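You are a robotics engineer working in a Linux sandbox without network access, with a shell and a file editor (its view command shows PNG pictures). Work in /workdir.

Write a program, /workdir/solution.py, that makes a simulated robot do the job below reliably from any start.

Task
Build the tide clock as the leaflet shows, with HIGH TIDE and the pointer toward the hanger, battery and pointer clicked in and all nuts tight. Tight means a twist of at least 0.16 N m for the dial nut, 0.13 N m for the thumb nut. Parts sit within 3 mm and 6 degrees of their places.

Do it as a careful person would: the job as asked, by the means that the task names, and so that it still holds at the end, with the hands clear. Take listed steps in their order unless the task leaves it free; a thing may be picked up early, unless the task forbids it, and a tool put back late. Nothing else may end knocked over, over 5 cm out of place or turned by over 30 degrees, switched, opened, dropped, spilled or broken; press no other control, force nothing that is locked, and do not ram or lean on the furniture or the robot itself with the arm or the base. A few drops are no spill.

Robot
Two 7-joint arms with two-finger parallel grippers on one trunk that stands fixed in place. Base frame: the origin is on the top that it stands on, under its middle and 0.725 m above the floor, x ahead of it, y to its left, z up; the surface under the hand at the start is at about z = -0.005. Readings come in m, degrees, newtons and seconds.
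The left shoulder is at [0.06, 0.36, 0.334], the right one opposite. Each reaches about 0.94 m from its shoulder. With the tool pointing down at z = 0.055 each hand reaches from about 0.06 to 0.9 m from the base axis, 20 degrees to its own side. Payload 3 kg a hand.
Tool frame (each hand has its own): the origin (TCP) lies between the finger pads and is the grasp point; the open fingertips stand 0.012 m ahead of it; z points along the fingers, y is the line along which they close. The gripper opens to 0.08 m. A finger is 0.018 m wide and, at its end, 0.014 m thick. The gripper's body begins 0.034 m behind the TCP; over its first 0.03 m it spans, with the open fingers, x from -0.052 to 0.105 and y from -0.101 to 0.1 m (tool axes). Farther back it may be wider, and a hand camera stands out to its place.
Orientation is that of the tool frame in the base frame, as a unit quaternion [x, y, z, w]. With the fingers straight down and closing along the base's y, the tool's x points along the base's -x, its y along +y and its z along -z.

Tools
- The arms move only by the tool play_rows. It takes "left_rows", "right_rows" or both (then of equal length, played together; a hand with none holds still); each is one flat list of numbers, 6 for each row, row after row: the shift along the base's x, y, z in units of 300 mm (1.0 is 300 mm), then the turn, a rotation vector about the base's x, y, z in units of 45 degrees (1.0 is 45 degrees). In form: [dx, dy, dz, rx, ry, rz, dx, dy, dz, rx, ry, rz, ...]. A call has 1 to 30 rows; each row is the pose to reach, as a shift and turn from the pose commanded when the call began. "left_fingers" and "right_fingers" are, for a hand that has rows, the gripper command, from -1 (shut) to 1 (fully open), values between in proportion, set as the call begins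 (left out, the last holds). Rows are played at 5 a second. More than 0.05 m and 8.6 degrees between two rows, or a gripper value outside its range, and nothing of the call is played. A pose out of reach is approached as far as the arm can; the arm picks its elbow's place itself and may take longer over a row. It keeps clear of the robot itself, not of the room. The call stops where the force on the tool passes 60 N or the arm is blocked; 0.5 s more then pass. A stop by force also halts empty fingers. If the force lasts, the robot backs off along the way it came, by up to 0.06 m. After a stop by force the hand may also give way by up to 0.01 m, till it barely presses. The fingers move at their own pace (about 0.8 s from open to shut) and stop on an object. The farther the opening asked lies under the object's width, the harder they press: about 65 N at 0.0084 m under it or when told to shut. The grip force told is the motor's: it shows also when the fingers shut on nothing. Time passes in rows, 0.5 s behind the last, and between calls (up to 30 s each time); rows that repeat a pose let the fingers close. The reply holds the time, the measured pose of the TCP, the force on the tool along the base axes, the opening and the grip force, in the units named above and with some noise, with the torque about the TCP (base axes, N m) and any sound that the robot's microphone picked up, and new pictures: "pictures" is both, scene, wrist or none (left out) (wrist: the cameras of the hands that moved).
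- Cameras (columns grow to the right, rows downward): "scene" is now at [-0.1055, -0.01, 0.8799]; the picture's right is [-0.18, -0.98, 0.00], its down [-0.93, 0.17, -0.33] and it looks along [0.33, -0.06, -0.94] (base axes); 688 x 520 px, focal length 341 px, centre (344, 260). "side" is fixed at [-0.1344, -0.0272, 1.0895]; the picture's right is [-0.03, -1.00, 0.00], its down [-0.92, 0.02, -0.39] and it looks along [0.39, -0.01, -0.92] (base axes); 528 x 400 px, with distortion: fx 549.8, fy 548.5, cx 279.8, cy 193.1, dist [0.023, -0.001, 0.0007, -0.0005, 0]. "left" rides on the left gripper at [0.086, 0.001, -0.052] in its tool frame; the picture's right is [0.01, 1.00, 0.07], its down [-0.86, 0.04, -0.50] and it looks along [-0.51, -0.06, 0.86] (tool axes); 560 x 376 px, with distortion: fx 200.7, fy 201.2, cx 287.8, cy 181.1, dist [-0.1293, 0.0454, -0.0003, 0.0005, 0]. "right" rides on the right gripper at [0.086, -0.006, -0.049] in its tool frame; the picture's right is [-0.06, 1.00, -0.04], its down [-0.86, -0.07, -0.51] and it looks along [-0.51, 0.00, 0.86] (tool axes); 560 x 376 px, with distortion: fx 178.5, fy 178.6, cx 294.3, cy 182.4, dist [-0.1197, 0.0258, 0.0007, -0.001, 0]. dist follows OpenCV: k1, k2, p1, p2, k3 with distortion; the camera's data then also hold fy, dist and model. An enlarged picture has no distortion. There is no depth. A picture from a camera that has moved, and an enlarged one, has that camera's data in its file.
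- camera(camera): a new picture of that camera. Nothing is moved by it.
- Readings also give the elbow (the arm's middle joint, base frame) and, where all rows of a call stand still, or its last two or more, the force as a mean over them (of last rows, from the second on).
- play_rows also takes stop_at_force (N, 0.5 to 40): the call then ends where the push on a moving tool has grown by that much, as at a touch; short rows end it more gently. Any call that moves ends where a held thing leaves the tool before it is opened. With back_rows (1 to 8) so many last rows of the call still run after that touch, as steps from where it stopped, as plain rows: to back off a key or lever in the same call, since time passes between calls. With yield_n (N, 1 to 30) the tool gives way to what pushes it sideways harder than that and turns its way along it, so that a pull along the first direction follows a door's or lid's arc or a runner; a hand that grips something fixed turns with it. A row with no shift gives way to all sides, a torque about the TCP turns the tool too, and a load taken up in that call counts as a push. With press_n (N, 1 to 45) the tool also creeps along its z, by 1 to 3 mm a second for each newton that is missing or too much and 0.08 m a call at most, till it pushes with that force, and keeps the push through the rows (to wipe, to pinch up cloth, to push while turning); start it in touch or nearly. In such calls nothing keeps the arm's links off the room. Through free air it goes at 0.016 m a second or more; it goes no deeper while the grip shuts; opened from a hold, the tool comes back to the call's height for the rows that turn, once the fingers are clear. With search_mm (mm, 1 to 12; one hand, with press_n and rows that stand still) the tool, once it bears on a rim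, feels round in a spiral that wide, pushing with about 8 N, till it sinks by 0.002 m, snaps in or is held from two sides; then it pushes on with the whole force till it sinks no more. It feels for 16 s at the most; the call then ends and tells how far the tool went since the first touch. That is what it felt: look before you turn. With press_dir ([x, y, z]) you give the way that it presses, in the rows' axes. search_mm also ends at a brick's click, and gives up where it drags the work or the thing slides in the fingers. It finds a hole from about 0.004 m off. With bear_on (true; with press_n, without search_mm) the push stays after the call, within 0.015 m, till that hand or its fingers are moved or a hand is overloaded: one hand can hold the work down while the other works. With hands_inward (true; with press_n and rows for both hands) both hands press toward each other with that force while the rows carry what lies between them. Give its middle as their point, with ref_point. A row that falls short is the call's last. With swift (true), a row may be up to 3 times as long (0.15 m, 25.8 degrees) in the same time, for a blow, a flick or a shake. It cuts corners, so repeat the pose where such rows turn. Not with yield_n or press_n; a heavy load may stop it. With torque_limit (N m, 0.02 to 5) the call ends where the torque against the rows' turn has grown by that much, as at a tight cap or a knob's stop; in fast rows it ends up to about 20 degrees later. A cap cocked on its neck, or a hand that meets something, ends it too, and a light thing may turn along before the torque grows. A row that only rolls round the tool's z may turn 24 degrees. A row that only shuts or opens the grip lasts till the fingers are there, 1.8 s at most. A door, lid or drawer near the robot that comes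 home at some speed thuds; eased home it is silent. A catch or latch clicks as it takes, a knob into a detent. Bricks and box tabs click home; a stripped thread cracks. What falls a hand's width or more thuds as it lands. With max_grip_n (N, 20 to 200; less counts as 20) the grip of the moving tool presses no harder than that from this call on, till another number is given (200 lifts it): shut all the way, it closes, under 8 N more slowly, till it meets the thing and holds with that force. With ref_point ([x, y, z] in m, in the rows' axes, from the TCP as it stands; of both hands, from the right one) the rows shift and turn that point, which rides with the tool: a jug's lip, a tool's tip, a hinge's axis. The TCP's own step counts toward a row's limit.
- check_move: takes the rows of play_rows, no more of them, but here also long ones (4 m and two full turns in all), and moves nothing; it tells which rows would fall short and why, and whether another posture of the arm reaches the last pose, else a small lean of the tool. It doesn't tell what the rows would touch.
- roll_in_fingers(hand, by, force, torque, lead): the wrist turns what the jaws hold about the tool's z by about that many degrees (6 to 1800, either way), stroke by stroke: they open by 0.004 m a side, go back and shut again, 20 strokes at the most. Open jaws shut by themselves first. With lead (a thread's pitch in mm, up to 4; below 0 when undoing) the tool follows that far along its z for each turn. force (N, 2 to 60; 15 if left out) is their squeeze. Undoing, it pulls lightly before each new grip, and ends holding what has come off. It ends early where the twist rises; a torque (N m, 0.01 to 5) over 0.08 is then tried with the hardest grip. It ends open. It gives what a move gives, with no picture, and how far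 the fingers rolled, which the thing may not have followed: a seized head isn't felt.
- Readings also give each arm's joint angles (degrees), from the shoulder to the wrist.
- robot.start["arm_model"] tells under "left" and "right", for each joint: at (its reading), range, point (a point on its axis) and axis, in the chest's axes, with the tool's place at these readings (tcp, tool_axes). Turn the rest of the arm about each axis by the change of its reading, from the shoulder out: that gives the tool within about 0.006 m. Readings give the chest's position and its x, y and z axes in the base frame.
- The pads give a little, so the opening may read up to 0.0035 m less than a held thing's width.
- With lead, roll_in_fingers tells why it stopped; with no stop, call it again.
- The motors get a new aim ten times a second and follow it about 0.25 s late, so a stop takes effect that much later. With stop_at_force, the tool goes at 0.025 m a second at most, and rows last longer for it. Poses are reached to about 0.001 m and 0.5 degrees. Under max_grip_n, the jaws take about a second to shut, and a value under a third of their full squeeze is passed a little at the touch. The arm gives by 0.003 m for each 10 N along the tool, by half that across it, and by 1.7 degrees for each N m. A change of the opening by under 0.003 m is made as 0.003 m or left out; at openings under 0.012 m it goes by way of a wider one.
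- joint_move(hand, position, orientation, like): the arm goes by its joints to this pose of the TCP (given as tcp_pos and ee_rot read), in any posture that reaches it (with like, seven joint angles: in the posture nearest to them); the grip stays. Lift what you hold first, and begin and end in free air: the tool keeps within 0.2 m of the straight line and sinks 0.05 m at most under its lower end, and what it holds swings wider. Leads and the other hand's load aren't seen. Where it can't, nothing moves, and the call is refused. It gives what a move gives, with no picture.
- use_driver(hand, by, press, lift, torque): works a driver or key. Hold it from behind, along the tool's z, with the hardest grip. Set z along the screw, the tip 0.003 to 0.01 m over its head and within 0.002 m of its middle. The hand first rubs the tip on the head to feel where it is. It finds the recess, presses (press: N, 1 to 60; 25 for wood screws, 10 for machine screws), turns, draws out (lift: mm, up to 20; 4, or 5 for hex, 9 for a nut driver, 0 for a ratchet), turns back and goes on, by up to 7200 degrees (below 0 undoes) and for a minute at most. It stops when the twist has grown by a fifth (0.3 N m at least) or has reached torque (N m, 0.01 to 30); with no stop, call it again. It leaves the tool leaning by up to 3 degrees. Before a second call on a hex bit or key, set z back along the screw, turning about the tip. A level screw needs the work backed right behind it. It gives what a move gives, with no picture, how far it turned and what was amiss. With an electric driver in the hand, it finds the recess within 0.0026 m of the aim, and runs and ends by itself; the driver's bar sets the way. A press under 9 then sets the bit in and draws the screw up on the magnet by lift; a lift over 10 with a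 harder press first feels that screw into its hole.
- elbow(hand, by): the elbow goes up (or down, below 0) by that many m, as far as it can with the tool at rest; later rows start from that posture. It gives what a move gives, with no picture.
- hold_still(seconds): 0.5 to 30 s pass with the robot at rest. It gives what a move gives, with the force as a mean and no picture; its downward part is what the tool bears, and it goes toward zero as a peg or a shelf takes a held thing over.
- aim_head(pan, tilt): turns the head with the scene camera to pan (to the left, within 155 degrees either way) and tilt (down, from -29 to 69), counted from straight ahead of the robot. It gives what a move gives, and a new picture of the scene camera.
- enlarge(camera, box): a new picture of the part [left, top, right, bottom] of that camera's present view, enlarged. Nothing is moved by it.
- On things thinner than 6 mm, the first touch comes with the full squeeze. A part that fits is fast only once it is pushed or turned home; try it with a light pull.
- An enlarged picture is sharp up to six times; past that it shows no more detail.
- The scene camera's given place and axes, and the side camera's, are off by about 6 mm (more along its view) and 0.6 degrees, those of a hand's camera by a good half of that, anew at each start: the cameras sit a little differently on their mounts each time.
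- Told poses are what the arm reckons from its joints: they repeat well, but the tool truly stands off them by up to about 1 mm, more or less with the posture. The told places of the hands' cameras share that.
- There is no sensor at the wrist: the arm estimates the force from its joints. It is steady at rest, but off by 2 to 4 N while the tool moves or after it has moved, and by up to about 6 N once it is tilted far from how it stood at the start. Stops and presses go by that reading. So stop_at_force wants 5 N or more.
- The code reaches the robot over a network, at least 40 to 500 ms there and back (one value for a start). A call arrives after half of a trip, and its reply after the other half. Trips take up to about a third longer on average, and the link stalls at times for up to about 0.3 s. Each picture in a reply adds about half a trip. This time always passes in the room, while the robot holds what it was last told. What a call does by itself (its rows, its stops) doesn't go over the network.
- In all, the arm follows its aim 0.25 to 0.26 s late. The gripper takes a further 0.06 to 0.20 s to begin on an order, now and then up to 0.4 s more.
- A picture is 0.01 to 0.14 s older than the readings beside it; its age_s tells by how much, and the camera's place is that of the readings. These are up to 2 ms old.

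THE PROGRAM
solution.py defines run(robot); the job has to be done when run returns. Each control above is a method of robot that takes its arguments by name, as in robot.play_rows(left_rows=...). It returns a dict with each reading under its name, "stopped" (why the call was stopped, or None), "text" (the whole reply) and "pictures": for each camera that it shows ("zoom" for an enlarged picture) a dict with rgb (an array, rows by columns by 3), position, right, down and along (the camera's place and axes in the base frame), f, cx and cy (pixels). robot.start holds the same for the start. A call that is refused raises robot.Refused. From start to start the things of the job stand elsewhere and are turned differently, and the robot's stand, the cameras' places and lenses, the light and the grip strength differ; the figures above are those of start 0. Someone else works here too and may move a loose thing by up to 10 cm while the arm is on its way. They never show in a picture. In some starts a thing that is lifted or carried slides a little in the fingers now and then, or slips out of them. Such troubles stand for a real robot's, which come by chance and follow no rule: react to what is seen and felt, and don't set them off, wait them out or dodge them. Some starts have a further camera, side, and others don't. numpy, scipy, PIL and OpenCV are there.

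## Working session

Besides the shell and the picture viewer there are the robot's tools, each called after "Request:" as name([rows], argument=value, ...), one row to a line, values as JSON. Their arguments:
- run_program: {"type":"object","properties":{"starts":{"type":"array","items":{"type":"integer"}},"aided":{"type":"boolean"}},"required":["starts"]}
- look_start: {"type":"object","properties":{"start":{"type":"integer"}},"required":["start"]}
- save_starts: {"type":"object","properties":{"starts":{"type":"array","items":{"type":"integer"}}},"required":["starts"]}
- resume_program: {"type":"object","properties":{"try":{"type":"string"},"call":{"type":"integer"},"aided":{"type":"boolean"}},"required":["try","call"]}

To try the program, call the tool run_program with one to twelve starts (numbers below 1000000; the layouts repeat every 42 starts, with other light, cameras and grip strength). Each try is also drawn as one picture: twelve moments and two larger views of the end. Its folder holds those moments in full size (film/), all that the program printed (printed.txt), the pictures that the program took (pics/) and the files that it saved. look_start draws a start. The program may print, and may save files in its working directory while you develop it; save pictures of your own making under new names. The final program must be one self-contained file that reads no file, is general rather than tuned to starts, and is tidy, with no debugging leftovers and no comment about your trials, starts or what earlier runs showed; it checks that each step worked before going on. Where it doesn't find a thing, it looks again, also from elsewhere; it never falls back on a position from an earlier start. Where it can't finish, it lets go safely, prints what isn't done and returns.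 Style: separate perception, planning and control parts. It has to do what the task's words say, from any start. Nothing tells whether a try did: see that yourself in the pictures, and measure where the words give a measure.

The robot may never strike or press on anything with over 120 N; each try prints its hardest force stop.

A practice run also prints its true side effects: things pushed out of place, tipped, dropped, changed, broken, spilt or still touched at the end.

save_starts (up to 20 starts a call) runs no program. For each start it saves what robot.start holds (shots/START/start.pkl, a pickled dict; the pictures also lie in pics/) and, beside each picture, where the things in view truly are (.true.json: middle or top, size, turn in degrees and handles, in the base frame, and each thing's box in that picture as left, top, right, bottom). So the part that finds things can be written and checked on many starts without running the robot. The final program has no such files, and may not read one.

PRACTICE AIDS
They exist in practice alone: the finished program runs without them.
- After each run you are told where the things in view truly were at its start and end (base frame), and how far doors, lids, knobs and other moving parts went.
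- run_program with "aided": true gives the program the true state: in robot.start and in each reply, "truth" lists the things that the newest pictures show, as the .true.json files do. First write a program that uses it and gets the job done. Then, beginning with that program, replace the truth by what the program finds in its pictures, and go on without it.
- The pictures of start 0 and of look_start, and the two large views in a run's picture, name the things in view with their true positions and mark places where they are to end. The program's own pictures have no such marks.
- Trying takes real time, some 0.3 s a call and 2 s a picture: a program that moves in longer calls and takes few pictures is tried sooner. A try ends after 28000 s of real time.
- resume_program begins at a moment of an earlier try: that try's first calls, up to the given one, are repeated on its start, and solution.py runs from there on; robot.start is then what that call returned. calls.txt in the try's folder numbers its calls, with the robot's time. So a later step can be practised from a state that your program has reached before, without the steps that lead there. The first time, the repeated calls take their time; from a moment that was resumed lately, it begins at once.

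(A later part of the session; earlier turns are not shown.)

```bash
cd /workdir; wc -l src/*.py; cat src/a_head.py src/b_shape.py src/c_models.py
```

```text
   109 src/a_head.py
   184 src/b_shape.py
   300 src/c_models.py
   200 src/d_fit.py
   217 src/e_spot.py
   248 src/g_room.py
   201 src/h_plan.py
   228 src/k_arm.py
   265 src/m_look.py
   104 src/n_screw.py
   265 src/p_job.py
  2321 total
"""Builds the tide clock: movement, battery, dial, dial nut, pointer, ring and two thumb nuts.

The file has five parts: geometry, part models, perception, planning, and control with the job.
Lengths are in metres, except in the part models, which are drawn in millimetres at nominal size.
"""
import itertools
import math
from copy import copy
from dataclasses import dataclass, field, replace
from functools import cached_property, lru_cache

import cv2
import numpy as np
from scipy.spatial.transform import Rotation

MM = 0.001
HANDS = ("left", "right")
UP = np.array([0.0, 0.0, 1.0])


# ======================================================================================
# Geometry
# ======================================================================================

def vec(*values):
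    return np.array(values, float)


def unit(v):
    return v / np.maximum(np.linalg.norm(v, axis=-1, keepdims=True), 1e-12)


def wrap(angle, period=360.0):
    return (angle + period / 2) % period - period / 2


def turn(rotvec):
    """Rotation matrix of a rotation vector in degrees."""
    return cv2.Rodrigues(np.radians(np.asarray(rotvec, float)))[0]


def turn_between(start, end):
    """Rotation vector in degrees, in base axes, that takes one orientation to another."""
    return Rotation.from_matrix(end @ start.T).as_rotvec(degrees=True)


def heading(angle):
    return vec(math.cos(math.radians(angle)), math.sin(math.radians(angle)), 0)


def bearing(v):
    return math.degrees(math.atan2(v[1], v[0]))


def flat_distance(a, b):
    return math.hypot(a[0] - b[0], a[1] - b[1])


def pointing_down(yaw, pitch=0.0):
    """Tool orientation with its x axis at a heading, then pitched about the closing line."""
    return turn((0, 0, yaw)) @ np.diag([1.0, -1.0, -1.0]) @ turn((0, pitch, 0))


@dataclass
class Pose:
    p: np.ndarray
    R: np.ndarray = field(default_factory=lambda: np.eye(3))

    @staticmethod
    def upright(p, yaw=0.0):
        return Pose(np.array(p, float), turn((0, 0, yaw)))

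    @property
    def yaw(self):
        return bearing(self.R[:, 0])

    @property
    def tilt(self):
        return math.degrees(math.acos(np.clip(self.R[2, 2], -1, 1)))

    def __matmul__(self, other):
        return Pose(self.p + self.R @ other.p, self.R @ other.R)

    def inverse(self):
        return Pose(-self.R.T @ self.p, self.R.T)

    def apply(self, points):
        return np.asarray(points, float) @ self.R.T + self.p

    def local(self, points):
        return (np.asarray(points, float) - self.p) @ self.R

    def shifted(self, offset):
        return Pose(self.p + offset, self.R)

    def raised(self, height):
        return self.shifted(UP * height)

    def at_height(self, z):
        return self.raised(z - self.p[2])

    def nudged(self, step):
        """Shifted by step[:3] and turned about its own origin by step[3:6], in base axes."""
        return Pose(self.p + step[:3], turn(step[3:6]) @ self.R)

    def toward(self, other, share):
        return self.nudged(share * np.r_[other.p - self.p, turn_between(self.R, other.R)])


# ======================================================================================
# Part models
# ======================================================================================

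def around(radius, z, count=12):
    a = (np.arange(count) + 0.5) * 2 * np.pi / count
    return np.c_[radius * np.cos(a), radius * np.sin(a), np.full(count, z)]


def lattice(xs, ys, zs):
    return np.stack(np.meshgrid(xs, ys, zs, indexing="ij"), axis=-1).reshape(-1, 3).astype(float)


class Shape:
    """The drawing of a thing: samples of its edges and round outlines, of its colours, and its solids.

    Telling edges are the few that set the thing apart from a turned or a similar one.
    """

    def __init__(self):
        self.points = np.zeros((0, 3))
        self.tangents = np.zeros((0, 3))
        self.offsets = np.zeros(0)
        self.telling = np.zeros(0, bool)
        self.tubes = []
        self.boxes = []
        self.paints = []

    def _add(self, points, tangents, offset, telling):
        self.points = np.vstack([self.points, points])
        self.tangents = np.vstack([self.tangents, np.broadcast_to(tangents, points.shape)])
        self.offsets = np.r_[self.offsets, np.broadcast_to(offset, len(points))]
        self.telling = np.r_[self.telling, np.broadcast_to(telling, len(points))]
        return self

    def circle(self, radius, z, count, at=(0, 0), telling=False):
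        return self._add(around(radius, z, count) + (*at, 0), np.cross(UP, around(1, 0, count)), 0.0, telling)

    def hoop(self, radius, centre, count):
        """A circle about the x axis."""
        spokes = np.roll(around(1, 0, count), 1, axis=1)
        return self._add(radius * spokes + centre, np.cross((1, 0, 0), spokes), 0.0, False)

    def line(self, a, b, count, offset=0.0, telling=False):
        a, b = vec(*a), vec(*b)
        return self._add(a + np.outer((np.arange(count) + 0.5) / count, b - a), unit(b - a), offset, telling)

    def rod(self, a, b, radius, count, telling=False):
        """Both flanks of a cylinder, which lie wherever the line of sight grazes it."""
        return self.line(a, b, count, radius, telling).line(a, b, count, -radius, telling)

    def ball(self, radius, z, count):
        """The outline of a ball on the z axis."""
        return self._add(np.tile(UP * z, (count, 1)), around(1, 0, count), radius, False)

    def tube(self, inner, outer, low, high, at=(0, 0)):
        self.tubes.append((at[0], at[1], inner, outer, low, high))
        return self

    def box(self, corner, opposite):
        self.boxes.append((np.minimum(corner, opposite), np.maximum(corner, opposite)))
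        return self

    def barrel(self, radius, low, high, z):
        """A solid cylinder along the x axis, at a height."""
        for wide, tall in radius * np.array([(0.9, 0.36), (0.69, 0.69), (0.36, 0.9)]):
            self.box((low, -wide, z - tall), (high, wide, z + tall))
        return self

    def paint(self, colour, *points):
        """Notes where a colour shows. The first two paints of a shape must hold however it is turned."""
        self.paints.append((colour, np.vstack(points)))
        return self

    def join(self, other, offset=(0, 0, 0), yaw=0.0):
        """Takes in the solids and, as plain ones, the edges of another shape, which may be turned by a few degrees."""
        pose, (x, y, z) = Pose.upright(offset, yaw), offset
        self.tubes += [(a + x, b + y, inner, outer, low + z, high + z) for a, b, inner, outer, low, high in other.tubes]
        self.boxes += [(low + offset, high + offset) for low, high in other.boxes]
        return self._add(pose.apply(other.points), other.tangents @ pose.R.T, other.offsets, False)

    def outline(self, eye):
        return self.points + unit(np.cross(self.tangents, eye - self.points)) * self.offsets[:, None]

    @cached_property
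    def radius(self):
        return max([math.hypot(a, b) + outer for a, b, _, outer, _, _ in self.tubes]
                   + [math.hypot(*np.maximum(-low, high)[:2]) for low, high in self.boxes])

    @cached_property
    def height(self):
        return max([tube[5] for tube in self.tubes] + [high[2] for _, high in self.boxes])

    @cached_property
    def chunks(self):
        """The solids as the corners of convex pieces."""
        pieces = [lattice(*zip(low, high)) for low, high in self.boxes]
        for a, b, inner, outer, low, high in self.tubes:
            rims = np.array([around(r, z, 24) + (a, b, 0) for r in (inner, outer) for z in (low, high)])
            pieces += [rims[:, [k - 1, k]] for k in range(24)] if inner else [rims]
        return [piece.reshape(-1, 3) for piece in pieces]

    def distance(self, points, horizon):
        """A lower bound of each point's distance from the solids, below 0 inside; rough beyond the horizon."""
        result = np.maximum(np.hypot(points[..., 0], points[..., 1]) - self.radius, points[..., 2] - self.height)
        near = result < horizon
        if near.any():
            x, y, z = points[near].T
            gaps = []
            for a, b, inner, outer, low, high in self.tubes:
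                r = np.hypot(x - a, y - b)
                gaps.append(np.max([r - outer, inner - r if inner else r - outer, low - z, z - high], axis=0))
            for low, high in self.boxes:
                gaps.append(np.max([low[0] - x, x - high[0], low[1] - y, y - high[1], low[2] - z, z - high[2]], axis=0))
            result[near] = np.min(gaps, axis=0)
        return result

    def hides(self, points, eye):
        """Which points have a solid between them and the eye."""
        ray = eye - points
        ray = np.where(np.abs(ray) < 1e-9, 1e-9, ray)
        start = 0.8 / np.linalg.norm(ray, axis=1)
        hidden = np.zeros(len(points), bool)
        for low, high in self.boxes:
            a, b = (low - points) / ray, (high - points) / ray
            hidden |= np.maximum(np.minimum(a, b).max(axis=1), start) < np.minimum(np.maximum(a, b).min(axis=1), 1)
        square = (ray[:, :2] ** 2).sum(axis=1)
        for x, y, inner, outer, low, high in self.tubes:
            nearest = (((x, y) - points[:, :2]) * ray[:, :2]).sum(axis=1) / square
            miss = ((points[:, :2] - (x, y) + nearest[:, None] * ray[:, :2]) ** 2).sum(axis=1)
            bore, whole = (np.sqrt(np.maximum(radius ** 2 - miss, 0) / square) for radius in (inner, outer))
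            a, b = (low - points[:, 2]) / ray[:, 2], (high - points[:, 2]) / ray[:, 2]
            enters = np.max([np.minimum(a, b), nearest - whole, start], axis=0)
            leaves = np.minimum(np.minimum(np.maximum(a, b), nearest + whole), 1)
            hidden |= (enters < leaves) & ((enters < nearest - bore) | (leaves > nearest + bore))
        return hidden


@dataclass(eq=False)
class Body:
    """A shape at a place in the room; size is its scale against the nominal drawing."""
    shape: Shape
    pose: Pose
    size: float = 1.0

    def to_room(self, points):
        return self.pose.apply(np.asarray(points, float) * (self.size * MM))

    def to_drawing(self, points):
        return self.pose.local(points) / (self.size * MM)

    def distance(self, points, horizon=0.04):
        return self.shape.distance(self.to_drawing(points), horizon / MM) * (self.size * MM)

    @property
    def edges(self):
        return self.to_room(self.shape.points)

    @property
    def radius(self):
        return self.shape.radius * self.size * MM

    @property
    def top(self):
        return self.pose.p[2] + self.shape.height * self.size * MM

    def at(self, pose):
        return Body(self.shape, pose, self.size)

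    def nudged(self, step, pivot=None):
        """Shifted by step[:3], turned by step[3:6] about a point or else its origin, and grown by step[6]."""
        lever = np.zeros(3) if pivot is None else self.pose.p - pivot
        return Body(self.shape, self.pose.nudged(step).shifted(turn(step[3:6]) @ lever - lever), self.size + step[6])

    def swung(self, angle, pivot=None, axis=UP):
        return self.nudged(np.r_[0, 0, 0, angle * axis, 0], pivot)

    def shifted(self, offset):
        return self.at(self.pose.shifted(offset))

    def at_height(self, z):
        return self.at(self.pose.at_height(z))


ORIGIN = Pose(np.zeros(3))
SIDES = (-1, 1)
STUD_X = 69.0


def draw_case(rim=("warm", 33)):
    """The case; rim is the colour and the height of whatever lies uppermost on its rim."""
    shape = Shape().tube(55.8, 78, 0, 33).tube(55.8, 80, 0, 31).tube(0, 80, 0, 6).box((-12, 78, 0), (12, 122, 6.5))
    shape.circle(80, 31, 72).circle(55.8, 33, 72)
    shape.circle(3.6, 6.7, 12, (0, 110), telling=True).line((-11, 122, 6.7), (11, 122, 6.7), 6, telling=True)
    for a in SIDES:
        stud = (a * STUD_X, 0)
        shape.rod((*stud, 36), (*stud, 64), 2.95, 14, telling=True).circle(2.05, 66, 10, stud).tube(0, 2.6, 33, 65.5, stud)
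        shape.line((a * 12, 82, 6.7), (a * 12, 121, 6.7), 12, telling=True)
        for b, edge in itertools.product(SIDES, (29.5, 32.5)):
            shape.line((a * 17, b * edge - 4, 10.7), (a * 28.5, b * edge - 4, 10.7), 3)
            shape.line((a * edge, b * 17 - 4, 10.7), (a * edge, b * 28.5 - 4, 10.7), 3)
    return (shape.paint(rim[0], around(60, rim[1]), around(76, rim[1])).paint("table", around(100, 15, 16))
            .paint("not table", around(35, 33)).paint("brass", lattice((-8, 8), (98, 107, 117), 6.7))
            .paint("not table", lattice((-8, 8), (98, 107, 117), 6.7)))


def draw_movement():
    shape = Shape().box((-28.3, -32.3, 0), (28.3, 24.3, 10.4))
    shape.tube(0, 7.8, 0, 26.3).rod((0, 0, 12), (0, 0, 25), 8.1, 6).circle(8.1, 26.3, 24)
    shape.tube(0, 3.7, 0, 37.2).rod((0, 0, 27), (0, 0, 37), 4, 10, telling=True).circle(4, 26.4, 16, telling=True)
    shape.tube(0, 1.7, 0, 47).rod((0, 0, 39), (0, 0, 47), 2, 8, telling=True).circle(2, 38.5, 12, telling=True)
    for a in SIDES:
        for z in (0.3, 10.5):
            shape.line((a * 28.6, -31, z), (a * 28.6, 23, z), 14).line((-27, a * 28.6 - 4, z), (27, a * 28.6 - 4, z), 14)
        shape.box((a * 26, -26.8, 10), (a * 28.3, -15.2, 19.9))
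        for x in (25.8, 28.5):
            shape.line((a * x, -26, 20), (a * x, -16, 20), 6)
        for b in SIDES:
            shape.line((a * 26.2, b * 6 - 21, 20), (a * 27.8, b * 6 - 21, 20), 2)
            shape.box((a * 14, b * 7.4 - 21, 10), (a * 20, b * 10.3 - 21, 18))
    return (shape.paint("dark", around(21, 10)).paint("table", around(50, 5, 16))
            .paint("dark", lattice((-23, 23), (-29, 21), 10))
            .paint("not dark", lattice((-35, 35), (-8, 12), 5), lattice((-16, 16), (-40, 31), 5))
            .paint("brass", lattice(0, 0, (28, 31, 34))).paint("bright", lattice((-27, 27), (-24, -21, -18), 19.5)))


def draw_battery():
    shape = Shape().barrel(7, -24.8, 24.8, 7).rod((-24, 0, 7), (24, 0, 7), 7, 24)
    for x in (-25, 11, 25):
        shape.hoop(7, (x, 0, 7), 28)
    return (shape.paint("blue", around(3.5, 7, 6)).paint("table", around(34, 7))
            .paint("blue", lattice((-21, -14, -7, 6), (-4, 4), 7)).paint("not blue", lattice((-32, 19), (-3, 3), 7))
            .paint("not table", lattice((17, 20), (-3, 0, 3), 7)))


def draw_dial():
    shape = Shape().tube(60, 63, 0, 12).tube(4.2, 63, 0, 3)
    shape.circle(63, 12, 72).circle(60, 12, 72).circle(63, 0, 36).circle(4.2, 3, 16)
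    for a in SIDES:
        shape.line((a * 7, 0, 3), (a * 46, 0, 3), 14, telling=True)
    half = lattice((-36, -24, 24, 36), (3, 16, 21), 3)
    return (shape.paint("pale", around(30, 6), around(55, 9)).paint("table", around(74, 6, 16))
            .paint("cream", half).paint("sky", half * (1, -1, 1)))


def draw_nut(radius, face, height, hole, colour):
    shape = Shape().tube(hole, radius - 0.5, 0, height - 0.5).rod((0, 0, 1), (0, 0, height - 1.5), radius, 8)
    shape.circle(face, height, 36).circle(hole, height, 24).circle(radius, 0.3, 24)
    return shape.paint(colour, around((hole + face) / 2, height)).paint("table", around(radius + 7, height / 2, 16))


def draw_tipped_nut(radius, face, height, hole, colour):
    """A nut that lies on its side, along x."""
    half, z = height / 2, 0.93 * radius
    shape = Shape().barrel(radius, 0.2 - half, half - 0.2, z).rod((1 - half, 0, z), (half - 1, 0, z), radius, 8)
    for a in SIDES:
        shape.hoop(face, (a * half, 0, z), 36).hoop(hole, (a * half, 0, z), 16)
    return shape.paint(colour, around(half - 1, z + 2)).paint("table", around(radius + 7, z, 16))


def draw_blade(lie):
    """The edges of the pointer, with its drawing placed at a pose."""
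    outline = [(-3, -18, 3, -18, 4)]
    for a in SIDES:
        outline += [(a * 3, 8, a * 3, 35.7, 10), (a * 3, 35.7, 0, 52, 6), (a * 2.7, -7, a * 4, -18, 4)]
    shape = Shape().rod(lie.apply(UP), lie.apply(6 * UP), 6.5, 8).ball(6.5, lie.apply(6.9 * UP)[2], 32)
    for (x, y, to_x, to_y, count), z in itertools.product(outline, (0.1, 1.7)):
        shape.line(lie.apply((x, y, z)), lie.apply((to_x, to_y, z)), count)
    return (shape.paint("dark", around(3.5, 5, 6)).paint("not dark", around(14, 5, 16))
            .paint("dark", lie.apply(lattice(0, (-14, 14, 22, 30, 38), 1)))
            .paint("not dark", lattice((-7, 7), (20, 30, 40), 1) + lie.p * (1, 0, 0.4), lie.apply(lattice(0, (-26, -34), 1))))


def draw_pointer():
    shape = draw_blade(ORIGIN).circle(6.5, 0.2, 24).tube(0, 6.2, 0, 8).tube(0, 5, 0, 10.5).tube(0, 2, 0, 12.7)
    return shape.box((-2.7, -17.7, 0.2), (2.7, 36, 1.5)).box((-0.3, 36, 0.2), (0.3, 50, 1.5))


def draw_tipped_pointer(side):
    """The pointer as it lies on its tip and the side of its hub, with its cap toward +x or -x."""
    shape = draw_blade(Pose(vec(-6.9 * side, 0, 6.3), turn((-6.5, 0, 0)) @ turn((0, 90 * side, 0))))
    shape.hoop(6.5, (-6.7 * side, 0, 6.3), 24).barrel(6.5, -6.7 * side, 3 * side, 6.3)
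    return shape.box((-6.7 * side, -17.7, 3), (-5.4 * side, 36, 5))


def draw_ring():
    shape = Shape().tube(58.2, 77.8, 11, 18.9).tube(56.1, 79.8, 11, 16.8).tube(64, 79.8, 0, 16.8)
    shape.circle(79.9, 16.8, 72).circle(78, 19, 36).circle(79.9, 0, 36)
    shape.circle(56, 16.9, 72).circle(58, 19, 36).circle(56, 11, 36)
    for a in SIDES:
        shape.circle(3.4, 19, 16, (a * STUD_X, 0), telling=True)
    return (shape.paint("brass", around(59, 18), around(76, 18)).paint("table", around(92, 10, 16))
            .paint("table", around(44, 15)).paint("not brass", lattice((-STUD_X, STUD_X), (-1, 1), 19)))


def draw_rest():
    """The little cradle in which the battery or the pointer may lie, along x."""
    shape = Shape().box((-14, -15, 0), (14, 15, 6))
    for a in SIDES:
        shape.box((-14, a * 6.7, 6), (14, a * 12, 9))
        shape.line((a * 14, -14, 6), (a * 14, 14, 6), 10).line((a * 14, -14, 0.3), (a * 14, 14, 0.3), 10)
        for y, z in ((15, 0.3), (15, 6), (12, 9), (6.7, 9)):
            shape.line((-13, a * y, z), (13, a * y, z), 10)
    return (shape.paint("warm", around(10, 8)).paint("table", around(27, 4, 16))
            .paint("warm", lattice((-12, 0, 12), (-10, 10), 9)).paint("table", lattice((-10, 0, 10), (-20, 20), 4)))


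def draw_leaflet():
    """A board that leans back along +y."""
    shape = Shape()
    corners = [(-210, -96, 2), (210, -96, 2), (210, 92, 265), (-210, 92, 265)]
    for a, b in zip(corners, corners[1:] + corners[:1]):
        shape.line(a, b, 40)
    for share in np.arange(1, 21) / 20:
        shape.box((-209, 188 * share - 94, 0), (209, 97, 263 * share))
    xs = np.linspace(-195, 195, 9)
    return (shape.paint("not table", lattice(xs, -88, 12), lattice((-195, 195), -70, 38))
            .paint("table", lattice(xs, -110, 0)).paint("table", lattice((-226, 226), (-85, -70), 20)))


def draw_post():
    """The post that carries the head."""
    return Shape().tube(0, 50, -15, 55).box((-65, -24, 92), (66, 24, 124)).tube(0, 28, 0, 380, (-20, 0))


def draw_trunk():
    """The post and the feet of the arms, as far as they hide the table."""
    shape = draw_post()
    for a in SIDES:
        shape.box((-110, a * 250, -15), (140, a * 470, 0)).box((-90, a * 270, 0), (90, a * 450, 50))
        shape.tube(0, 72, 0, 140, (60, a * 360)).tube(0, 58, 0, 380, (60, a * 360))
    return shape


def draw_column():
    """The room round an arm's foot and shoulder that the robot keeps its hands out of."""
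    shape = Shape().tube(0, 97, -15, 95).tube(0, 81, 0, 146).tube(0, 66, 0, 400)
    for y in (-86, -43, 43, 86):
        shape.tube(0, 54, 290, 390, (0, y))
    return shape


def draw_walls(depth, width):
    """The walls behind and beside a table, about the table's middle."""
    shape = Shape().box((depth / 2, -2000, -100), (2000, 2000, 2000))
    for a in SIDES:
        shape.box((-2000, a * (width / 2 + 140), -100), (2000, a * 2000, 2000))
    return shape


@lru_cache(maxsize=None)
def draw_fingers(opening):
    """The fingers in the tool frame, at an opening in whole millimetres."""
    shape, half = Shape(), opening / 2
    for a in SIDES:
        shape.box((-9, a * half, -9), (9, a * (half + 14), 12))
        shape.box((-10, a * (half + 6), -21), (10, a * (half + 22), -9))
        shape.box((-10.5, a * (half + 12), -34), (10.5, a * (half + 31), -21))
    return shape


def draw_palm():
    """The gripper's body with its camera, in the tool frame."""
    return (Shape().box((-22, -102, -100), (22, 102, -34)).box((-32, -102, -100), (32, 102, -60))
            .box((-53, -45, -110), (-22, 45, -50)).box((22, -24, -100), (110, 24, -42)))


@dataclass(frozen=True)
class Grip:
    """A way to hold a part, in its drawing: the spot between the fingertips, the width there, and the tool's turn.

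    A part that lies on its side is turned by righting about its y axis before it is let go, and so falls on its feet.
    """
    spot: tuple
    width: float
    yaw: float
    cost: float = 0.0
    pitch: float = 0.0
    righting: float = 0.0


def grips_all_round(tips, width):
    return [Grip((0, 0, tips), width, yaw) for yaw in range(0, 360, 15)]


def grips_on_wall(radius, tips, width):
    """Grips across a round wall; those far from the studs are best."""
    return [Grip((*(radius * heading(angle))[:2], tips), width, angle + 90 * a, 0.6 * abs(heading(angle)[0]))
            for angle in range(0, 360, 15) for a in SIDES]


@dataclass(eq=False)
class Kind:
    """A kind of thing. It looks the same after a turn by symmetry (0 if it is round), and lies at one of the heights.

    The grips are fit for putting it into the clock, the spare grips only for moving it about the table.
    The tipped kinds are the other ways in which it may come to lie after a fall.
    """
    name: str
    shape: Shape
    symmetry: float
    grips: list = field(default_factory=list)
    spare_grips: list = field(default_factory=list)
    heights: tuple = (0,)
    tipped: list = field(default_factory=list)


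def tipped_kind(name, shape, symmetry, foot, width, side=1):
    """A part on its side with its foot at x = -side * foot, and the grip that stands it up."""
    grip = Grip((side * (17.3 - foot), 0, 1.5), width, 90 - 90 * side, pitch=-10, righting=-60 * side)
    return Kind(name, shape, symmetry, spare_grips=[grip])


def nut_kind(name, drawing, tips, width):
    tipped = tipped_kind(name, draw_tipped_nut(*drawing), 180, drawing[2] / 2 + 2, width)
    return Kind(name, draw_nut(*drawing), 0, grips_all_round(tips, width), tipped=[tipped])


@dataclass(eq=False)
class Thing:
    """One thing of a kind, where it was last seen, and how sure that sighting was."""
    kind: Kind
    body: Body
    score: float = 1.0

    @property
    def lie(self):
        """The kind that tells how the thing looks and is held, the way it lies now."""
        return next((kind for kind in self.kind.tipped if kind.shape is self.body.shape), self.kind)


@dataclass(eq=False)
class Seat:
    """Where a part belongs, in the case's drawing.

    On its way down its foot may first meet something at the height entry. Below the height inside it has found
    its way in, and it comes to rest at about landing, from where it is pressed or screwed home.
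    A part on the shaft follows the movement's play in the case. It is put in turned by lead, if a nut will drag it back.
    """
    name: str
    kind: Kind
    place: tuple
    entry: float
    inside: float
    landing: float
    on_shaft: bool = False
    lead: float = 0.0


REST_FLOOR = 6.0
CASE = Kind("case", draw_case(), 360)
RING = Kind("ring", draw_ring(), 180, grips_on_wall(67.5, 4.5, 23.6))
DIAL = Kind("dial", draw_dial(), 360, grips_on_wall(61.5, 5, 3))
MOVEMENT = Kind("movement", draw_movement(), 360, grips_all_round(28, 8))
BATTERY = Kind("battery", draw_battery(), 360, [Grip((18.8 * a, 0, 4), 14, yaw) for a in SIDES for yaw in (0, 180)],
               [Grip((0, 0, 4), 50 if yaw % 180 else 14, yaw) for yaw in range(0, 360, 90)], (0, REST_FLOOR))
POINTER = Kind("pointer", draw_pointer(), 360, [Grip((0, 0, 4), 12.5, yaw) for yaw in (90, 270)],
               grips_all_round(4, 12.5), (0, REST_FLOOR),
               [tipped_kind("pointer", draw_tipped_pointer(side), 360, 6.9, 12.5, side) for side in SIDES])
THUMB_NUT = nut_kind("thumb nut", (10.3, 9.8, 13, 3.25, "brass"), 6, 20)
DIAL_NUT = nut_kind("dial nut", (9.2, 8.45, 8.5, 4.28, "steel"), 2.5, 17.5)
REST = Kind("rest", draw_rest(), 180)
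KINDS = (RING, DIAL, MOVEMENT, BATTERY, POINTER, THUMB_NUT, DIAL_NUT, REST)

SEATS = (
    Seat("movement", MOVEMENT, (0, 0, 6), 10.7, 8.7, 6.5),
    Seat("battery", BATTERY, (0, -21, 17.4), 27, 25, 22, on_shaft=True),
    Seat("dial", DIAL, (0, 0, 33), 54, 38, 33, on_shaft=True, lead=1.5),
    Seat("dial nut", DIAL_NUT, (0, 0, 36), 54, 47, 41.5, on_shaft=True),
    Seat("pointer", POINTER, (0, 0, 46.2), 54, 51, 47, on_shaft=True),
    Seat("ring", RING, (0, 0, 34), 66, 39, 34),
    Seat("first thumb nut", THUMB_NUT, (STUD_X, 0, 53), 66, 64.5, 58.5),
    Seat("second thumb nut", THUMB_NUT, (-STUD_X, 0, 53), 66, 64.5, 58.5),
)
RIM_HEIGHT, PLAY = 33.0, 1.2
LEAFLET = draw_leaflet()
TABLE_SIZE = (0.83, 1.25)
NOMINAL_LEVEL = -0.005
PALM = draw_palm()
POST, TRUNK = Body(draw_post(), ORIGIN), Body(draw_trunk(), ORIGIN)
SHOULDERS = {"left": vec(0.06, 0.36, 0.334), "right": vec(0.06, -0.36, 0.334)}
COLUMNS = {hand: Body(draw_column(), Pose(SHOULDERS[hand]).at_height(0)) for hand in HANDS}
```

```bash
cd /workdir; cat src/d_fit.py src/e_spot.py
```

```text
# ======================================================================================
# Perception: fitting a model's edges to pictures
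# ======================================================================================

def camera_pose(picture):
    axes = np.c_[picture["right"], picture["down"], picture["along"]]
    return Pose(vec(*picture["position"]), Rotation.from_matrix(axes).as_matrix())


class View:
    """An undistorted picture with its camera.

    error is the camera's offset from its told place, and screens are bodies that ride before its lens.
    """

    def __init__(self, picture, error, screens=()):
        self.screens = screens
        self.rgb = np.ascontiguousarray(picture["rgb"])
        self.told = camera_pose(picture)
        self.focal = float(picture["f"])
        self.centre = vec(picture["cx"], picture["cy"]) - 0.5
        self.smooth = cv2.GaussianBlur(self.rgb.astype(np.float32), (0, 0), 0.8)
        self.correct(error)

    def correct(self, error):
        self.pose = self.told @ Pose(error[:3], turn(error[3:]))

    def project(self, points):
        local = self.pose.local(points)
        return local[..., :2] / np.maximum(local[..., 2:], 1e-3) * self.focal + self.centre

    def pixels_per_metre(self, points):
        return self.focal / np.maximum(self.pose.local(points)[..., 2], 1e-3)

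    def shows(self, pixels, border=2):
        rows, columns = self.rgb.shape[:2]
        return ((pixels[..., 0] >= border) & (pixels[..., 0] < columns - 1 - border)
                & (pixels[..., 1] >= border) & (pixels[..., 1] < rows - 1 - border))

    def sample(self, pixels):
        grid = pixels.reshape(len(pixels), -1, 2).astype(np.float32)
        colours = cv2.remap(self.smooth, grid, None, cv2.INTER_LINEAR, borderMode=cv2.BORDER_REPLICATE)
        return colours.reshape(pixels.shape[:-1] + (3,))

    def slide(self, body, z):
        """A body moved along the line of sight until it stands at height z."""
        ray = body.pose.p - self.pose.p
        return body.shifted(ray * (z - body.pose.p[2]) / ray[2])

    def sees(self, points, bodies):
        """Which points lie in the picture and behind none of the bodies."""
        free = self.shows(self.project(points))
        for body in (*self.screens, *bodies):
            free &= ~body.shape.hides(body.to_drawing(points), body.to_drawing(self.pose.p))
        return free


def contrast(before, after):
    """Step between two colours against their brightness; a change of hue counts more than a shadow."""
    step = after - before
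    grey = step.mean(axis=-1)
    tint = step - grey[..., None]
    return np.sqrt(grey ** 2 + 2.0 * (tint ** 2).sum(axis=-1)), (before + after).mean(axis=-1) / 2 + 30.0


class Trace:
    """The visible edge samples of a body in one view."""

    def __init__(self, body, view, screens):
        self.view = view
        drawn = body.shape.outline(body.to_drawing(view.pose.p))
        room = body.to_room(drawn)
        self.index = np.flatnonzero(view.sees(room, [body, *screens]))
        self.drawn, room = drawn[self.index], room[self.index]
        self.pixels = view.project(room)
        ahead = room + body.shape.tangents[self.index] @ body.pose.R.T * 1e-4
        self.along = unit(view.project(ahead) - self.pixels)
        self.across = self.along[:, ::-1] * (1, -1)
        self.density = view.pixels_per_metre(room)

    def shift(self, body):
        """How far each sample moves across its edge, in pixels, with the body at another place."""
        return ((self.view.project(body.to_room(self.drawn)) - self.pixels) * self.across).sum(axis=1)

    def support(self, pixels, width):
        """Mean evidence of edges for each set of sample places in pixels (sets by samples by 2)."""
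        def strength(direction):
            step, level = contrast(self.view.sample(pixels - direction * width),
                                   self.view.sample(pixels + direction * width))
            return step / level
        evidence = np.maximum(strength(self.across) - strength(self.along), 0)
        return (evidence / (evidence + 0.12) * self.view.shows(pixels)).mean(axis=1)

    def nearest_edges(self, reach):
        """Offset in pixels from each sample to its likeliest edge within reach, and the trust in it."""
        spread = np.maximum(reach * self.density, 1.0)[:, None]
        half = int(min(2.5 * spread.max(), 45)) + 3
        steps = np.arange(-half, half + 1)
        line = self.pixels[:, None] + self.across[:, None] * steps[:, None]
        profile = np.mean([self.view.sample(line + self.along[:, None] * k) for k in (-3, -1.5, 0, 1.5, 3)], axis=0)
        slope, level = contrast(profile[:, :-2], profile[:, 2:])
        left, middle, right = slope[:, :-2], slope[:, 1:-1], slope[:, 2:]
        peak = (middle >= left) & (middle > right) & self.view.shows(line[:, 2:-2])
        place = steps[2:-2] + 0.5 * (right - left) / np.maximum(2 * middle - left - right, 1e-6) * peak
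        strength = (middle / level[:, 1:-1]) ** 2
        clear = peak * strength / (strength + 0.07 ** 2)
        trust = clear * np.exp(-0.5 * (place / spread) ** 2)
        best = (np.arange(len(trust)), (trust * strength ** 0.15).argmax(axis=1))
        return place[best], trust[best]


@dataclass
class Fit:
    body: Body
    camera_error: np.ndarray
    telling: np.ndarray
    trust: np.ndarray

    def score(self):
        """Share of the visible edge samples that the pictures bear out; less if the telling ones are missing."""
        if len(self.trust) < 4:
            return 0.0
        telling = self.trust[self.telling]
        return float(min(self.trust.mean(), 2 * telling.mean()) if len(telling) > 12 else self.trust.mean())


def search(body, view, span, turns=(0,), screens=(), cells=10):
    """The place within span in the level plane, and among some turns, where most edges are met."""
    ticks = np.linspace(-span, span, 2 * cells + 1)
    shifts = np.array([(x, y, 0) for x in ticks for y in ticks])
    best, found = -1.0, body
    for angle in turns:
        turned = body.swung(angle)
        trace = Trace(turned, view, screens)
        if len(trace.index) < 8:
            continue
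        width = max(1.5, 0.8 * span / cells * trace.density.mean())
        support = trace.support(view.project(turned.to_room(trace.drawn) + shifts[:, None]), width)
        if support.max() > best:
            best, found = support.max(), turned.shifted(shifts[support.argmax()])
    return found


def likeliest_turn(body, pivot, angles, view, screens):
    """The turn of a body about an upright line at which most edges are met."""
    def support(angle):
        trace = Trace(body.swung(angle, pivot), view, screens)
        return len(trace.index) and trace.support(trace.pixels[None], max(1.5, 0.8 * MM * trace.density.mean()))[0]
    return max(angles, key=support)


def freedom(xy=0.01, z=0.0, tilt=0.0, yaw=0.0, size=0.0):
    """How far a fit may take a body from the guess (standard deviations)."""
    return vec(xy, xy, z, tilt, tilt, yaw, size)


def fit(body, views, free, screens=(), reach=(1.5, 0.8, 0.4, 0.25), pivot=None, camera=None):
    """Shifts a body, and turns it about a pivot or else its origin, until its edges lie on those of the views.

    camera, as (error, freedom), lets the error shared by the views be solved along with it.
    """
    error, camera_free = camera or (np.zeros(6), np.zeros(6))
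    sigma = np.r_[free, camera_free]
    active = np.flatnonzero(sigma)
    state = np.zeros(13)

    def placed(at):
        if camera:
            for view in views:
                view.correct(error + at[7:])
        return body.nudged(at, pivot)

    for radius in np.repeat(reach, 2) * MM:
        now = placed(state)
        traces = [t for t in (Trace(now, view, screens) for view in views) if len(t.index)]
        if not traces:
            return Fit(now, error, np.zeros(0, bool), np.zeros(0))
        offset, trust = map(np.concatenate, zip(*(t.nearest_edges(radius) for t in traces)))
        noise = np.concatenate([np.maximum(radius * t.density, 1.0) for t in traces])
        slopes = []
        for k in active:
            probe = placed(state + np.eye(13)[k] * sigma[k] * 0.01)
            slopes.append(np.concatenate([t.shift(probe) for t in traces]) / 0.01)
        slopes = np.array(slopes).T
        step = np.zeros(len(active))
        for _ in range(4):
            weight = trust / (noise ** 2 + 4 * (offset - slopes @ step) ** 2)
            step = np.linalg.solve(slopes.T @ (slopes * weight[:, None]) + np.eye(len(active)),
                                   slopes.T @ (weight * offset) - state[active] / sigma[active])
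        state[active] += step * sigma[active]
    telling = np.concatenate([body.shape.telling[t.index] for t in traces])
    return Fit(placed(state), error + state[7:], telling, trust)


def best_fit(guesses, *args, bias=0.0, **options):
    """The best of the fits that begin at some guesses; that of the first guess counts for bias more."""
    fits = [fit(guess, *args, **options) for guess in guesses]
    return max(fits, key=lambda found: found.score() + bias * (found is fits[0]))


# ======================================================================================
# Perception: finding things by their colours
# ======================================================================================

def tones(rgb):
    """Redness, blueness and brightness, as logarithms so that light and colour cast only add to them."""
    log = np.log(rgb + 8.0)
    return np.stack([log[..., 0] - log[..., 1], log[..., 2] - log[..., 1], log.mean(axis=-1)], axis=-1)


def tint_gap(samples, tone):
    return np.linalg.norm((samples - tone)[..., :2], axis=-1)


def main_tone(samples, seed=None):
    """The commonest tone among samples, or the commonest near a seed."""
    tone = np.median(samples, axis=0) if seed is None else seed
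    for reach in (0.15, 0.08, 0.05) if seed is None else (0.08, 0.05):
        near = tint_gap(samples, tone) < reach
        if near.mean() > 0.08:
            tone = np.median(samples[near], axis=0)
    return tone


@dataclass
class Table:
    """The table top, with x pointing at the wall behind it."""
    pose: Pose
    depth: float
    width: float

    def covers(self, points, margin=0.0):
        local = np.abs(self.pose.local(points))
        return (local[..., 0] < self.depth / 2 - margin) & (local[..., 1] < self.width / 2 - margin)

    def places(self, spacing):
        xs, ys = (np.arange(-side / 2, side / 2, spacing) for side in (self.depth, self.width))
        return self.pose.apply(lattice(xs, ys, 0))


def find_table(view, level):
    """The rectangle of the even colour that lies before the robot."""
    xs, ys = np.arange(-0.45, 1.15, 0.005), np.arange(-1.0, 1.0, 0.005)
    plane = lattice(xs, ys, level).reshape(len(xs), len(ys), 3)
    pixels = view.project(plane)
    seen = tones(cv2.GaussianBlur(view.sample(pixels), (0, 0), 0.8))
    middle = (np.abs(plane[..., 0] - 0.3) < 0.2) & (np.abs(plane[..., 1]) < 0.3)
    tone = main_tone(seen[middle])
    outlines = []
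    for tolerance in (0.085, 0.06, 0.04):
        mask = (tint_gap(seen, tone) < tolerance) & (np.abs(seen[..., 2] - tone[2]) < 0.7) & view.shows(pixels)
        mask = cv2.morphologyEx(mask.astype(np.uint8), cv2.MORPH_OPEN, np.ones((3, 3)))
        labels = cv2.connectedComponents(mask, connectivity=4)[1]
        top = (np.bincount(labels[middle], minlength=labels.max() + 1) > 50)[labels] & (labels > 0)
        centre, sides, angle = cv2.minAreaRect(plane[top][:, :2].astype(np.float32))
        depth, width = sides if abs(wrap(angle, 180)) < 45 else sides[::-1]
        yaw = wrap(angle, 90)
        if depth > width:
            depth, width, yaw = width, depth, wrap(yaw + 90, 180)
        outlines.append(Table(Pose.upright((*centre, level), yaw), depth, width))
    return min(outlines, key=lambda table: math.dist((table.depth, table.width), TABLE_SIZE))


def rising(value, edge, width):
    return np.clip((value - edge) / width + 0.5, 0, 1)


def backdrop(seen, tone):
    """The table's tone all over a picture, following slow changes of the light."""
    small = seen[::4, ::4] - tone.astype(np.float32)
    bare = ((tint_gap(small, 0) < 0.08) & (np.abs(small[..., 2]) < 0.7)).astype(np.float32)
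    local = cv2.GaussianBlur(small * bare[..., None], (0, 0), 12) / (cv2.GaussianBlur(bare, (0, 0), 12)[..., None] + 0.03)
    return cv2.resize(local, seen.shape[1::-1]) + tone.astype(np.float32)


class Colours:
    """How far each pixel of a view is of each named colour, judged against the table's tone."""

    def __init__(self, view, tone, screens):
        self.view = view
        seen = tones(view.smooth)
        red, blue, light = np.moveaxis(seen - backdrop(seen, tone), -1, 0)
        black = rising(-light, 0.95, 0.3)
        glare = rising(view.smooth[..., :2].min(axis=-1), 232, 20) * rising(light, 0.25, 0.2)
        thing = np.max([rising(np.hypot(red, blue), 0.09, 0.08), black, glare], axis=0)
        grey = thing * rising(blue, 0.03, 0.1) * rising(-red, -0.38, 0.1) * rising(red, -0.22, 0.1)
        pale = thing * rising(light, 0.2, 0.2) * rising(blue, -0.03, 0.1) * rising(-red, -0.36, 0.1)
        self.maps = {
            "table": 1 - thing, "warm": rising(red, 0.27, 0.12), "pale": pale,
            "brass": np.maximum(rising(red, 0.1, 0.1) * rising(-blue, 0.12, 0.15) * rising(light, -0.6, 0.4), glare),
            "blue": rising(-red, 0.1, 0.12) * rising(blue, 0.18, 0.12),
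            "dark": np.maximum(grey * rising(-light, -0.4, 0.5), black), "bright": rising(light, 0.3, 0.6),
            "cream": pale * rising(red - blue, -0.07, 0.12), "sky": pale * rising(blue - red, 0.07, 0.12),
            "steel": np.maximum(grey * rising(light, -0.3, 0.3), glare),
        }
        self.hidden = np.pad(np.zeros(red[2:, 2:].shape, np.uint8), 1, constant_values=1)
        self.screens = []
        for body in (*view.screens, *screens):
            self.hide(body)

    def hide(self, body):
        """Leaves out the pixels that a known body covers."""
        if body not in self.view.screens:
            self.screens.append(body)
        for chunk in body.shape.chunks:
            corners = body.to_room(chunk)
            if self.view.pose.local(corners)[:, 2].min() > 0.01:
                cv2.fillConvexPoly(self.hidden, cv2.convexHull(self.view.project(corners).round().astype(np.int32)), 1)

    def match(self, paints, places, yaw, size):
        """How well the paints of a shape agree with the picture at each place, from 0 to 1."""
        rows, columns = self.view.rgb.shape[:2]
        product, in_sight = 1.0, 0.0
        for colour, points in paints:
            pixels = self.view.project(places[:, None] + points @ turn((0, 0, yaw)).T * (size * MM))
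            pixels = np.clip(pixels + 0.5, 0, (columns - 1, rows - 1)).astype(int)
            index = pixels[..., 1] * columns + pixels[..., 0]
            share, clear = self.maps[colour.removeprefix("not ")].ravel()[index], self.hidden.ravel()[index] == 0
            share = 1 - share if colour.startswith("not ") else share
            product = product * (((share * clear).sum(axis=1) + 0.01) / (clear.sum(axis=1) + 0.03) * 0.98 + 0.02)
            in_sight = in_sight + clear.mean(axis=1) / len(paints)
        return product ** (1 / len(paints)) * rising(in_sight, 0.45, 0.5)

    def peaks(self, shape, places, size, count):
        """The places where a shape may lie, whichever way it is turned."""
        places = places[self.match(shape.paints[:1], places, 0, size) > 0.35]
        scores = self.match(shape.paints[:2], places, 0, size)
        for _ in range(count):
            if not len(places) or scores.max() < 0.45:
                return
            near = np.linalg.norm(places - places[scores.argmax()], axis=1) < np.clip(shape.radius * MM, 0.016, 0.03)
            yield places[near & (scores > 0.95 * scores.max())].mean(axis=0)
            scores[near] = 0


def patch(centre, span, spacing):
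    ticks = np.arange(-span, span + spacing / 2, spacing)
    return lattice(ticks, ticks, 0) + centre


def confirm(kind, colours, rough, turns):
    """A sighting of a thing, made exact by its edges, from a rough guess at its body."""
    view = colours.view
    body = search(rough, view, 4 * MM, turns, colours.screens, cells=6)
    found = fit(body, [view], freedom(yaw=5 * (len(turns) > 1)), colours.screens, reach=(1.5, 0.8, 0.5))
    agreement = colours.match(body.shape.paints, found.body.pose.p[None], found.body.pose.yaw, body.size)[0]
    return Thing(kind, found.body, agreement * math.sqrt(found.score()))


def guesses(lie, colours, place, size):
    """Bodies near a place that agree with the colours, each with the turns that its edges still have to choose among."""
    shape, places = lie.shape, patch(place, 9.6 * MM, 1.6 * MM)
    yaws, turns = np.arange(0, max(lie.symmetry, 1), 3), range(-6, 7, 3)
    if len(shape.paints) == 2:
        yaws, turns = yaws[:1], yaws[::3]
    scores = np.array([colours.match(shape.paints, places, yaw, size) for yaw in yaws])
    top = scores.max()
    while scores.max() >= 0.75 * top:
        best_yaw = yaws[scores.max(axis=1).argmax()]
        aside = wrap(yaws - best_yaw, lie.symmetry or 360)
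        turned, placed = np.nonzero((scores >= 0.97 * scores.max()) & (np.abs(aside) < 20)[:, None])
        scores[np.abs(aside) < 70] = -1
        rough = Body(shape, Pose.upright(places[placed].mean(axis=0), best_yaw + aside[turned].mean()), size)
        for height in lie.heights:
            yield colours.view.slide(rough, place[2] + height * size * MM), turns


def examine(kind, colours, place, size):
    """The likeliest sighting of a kind of thing near a place on the table, standing or else tipped."""
    things = []
    for lie in (kind, *kind.tipped):
        things += [confirm(kind, colours, *guess) for guess in guesses(lie, colours, place, size)]
    return surest(things, 0)


def spot(kind, colours, places, size, count=3):
    """Sightings of a kind of thing among some places on the table."""
    places = places[colours.view.shows(colours.view.project(places))]
    return [examine(kind, colours, place, size) for place in colours.peaks(kind.shape, places, size, count)]


def surest(things, least=0.5):
    return max((thing for thing in things if thing.score >= least), key=lambda thing: thing.score, default=None)


def triangulate(thing, level, from_above, from_aside):
    """The place of a thing that was found in one view, made exact with a second one, and its score in that."""
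    bodies = [from_above.slide(thing.body, level + height * thing.body.size * MM) for height in thing.lie.heights]
    body = best_fit(bodies, [from_above, from_aside], freedom(z=1 * MM, yaw=3 * bool(thing.lie.symmetry))).body
    return body, fit(body, [from_aside], freedom(xy=0.2 * MM), reach=(0.4,)).score()


def fit_camera(sightings, views, level, doubt):
    """Fits a body that stands at a level, give or take doubt, together with the error of the camera that saw it.

    The sightings are the body as it seemed to stand in the first views. Gives None if a view disagrees.
    """
    rows = [np.c_[np.eye(3), -view.told.R] for view, _ in zip(views, sightings)] + [np.diag([0, 0, 3, 0.3, 0.3, 0.2])]
    goals = [body.pose.p for body in sightings] + [vec(0, 0, 3 * level, 0, 0, 0)]
    x, y, _, *shift = np.linalg.lstsq(np.vstack(rows), np.concatenate(goals), rcond=None)[0]
    body = sightings[0].at(Pose(vec(x, y, level), sightings[0].pose.R))
    found = fit(body, views, freedom(z=doubt, yaw=3, size=0.02), reach=(5, 3, 2, 1.2, 0.7, 0.4),
                camera=(np.r_[shift, 0, 0, 0], vec(0.004, 0.004, 0.006, 0.4, 0.4, 0.4)))
    worst = min(fit(found.body, [view], freedom(xy=0.2 * MM), reach=(0.6,)).score() for view in views)
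    return found if worst > 0.45 else None


def find_leaflet(colours, table):
    """The leaflet, which stands near the middle of the table's far edge."""
    places = table.pose.apply(lattice(table.depth / 2 - np.arange(0.05, 0.24, 0.008), np.arange(-0.3, 0.3, 0.008), 0))
    trials = [(colours.match(LEAFLET.paints, places, yaw, size), yaw, size)
              for yaw in table.pose.yaw - 90 + np.arange(-12, 13, 2) for size in (0.92, 0.96, 1.0, 1.04, 1.08)]
    scores, yaw, size = max(trials, key=lambda trial: trial[0].max())
    rough = Body(LEAFLET, Pose.upright(places[scores.argmax()], yaw), size)
    return fit(rough, [colours.view], freedom(yaw=3, size=0.03), reach=(8, 5, 3)).body
```

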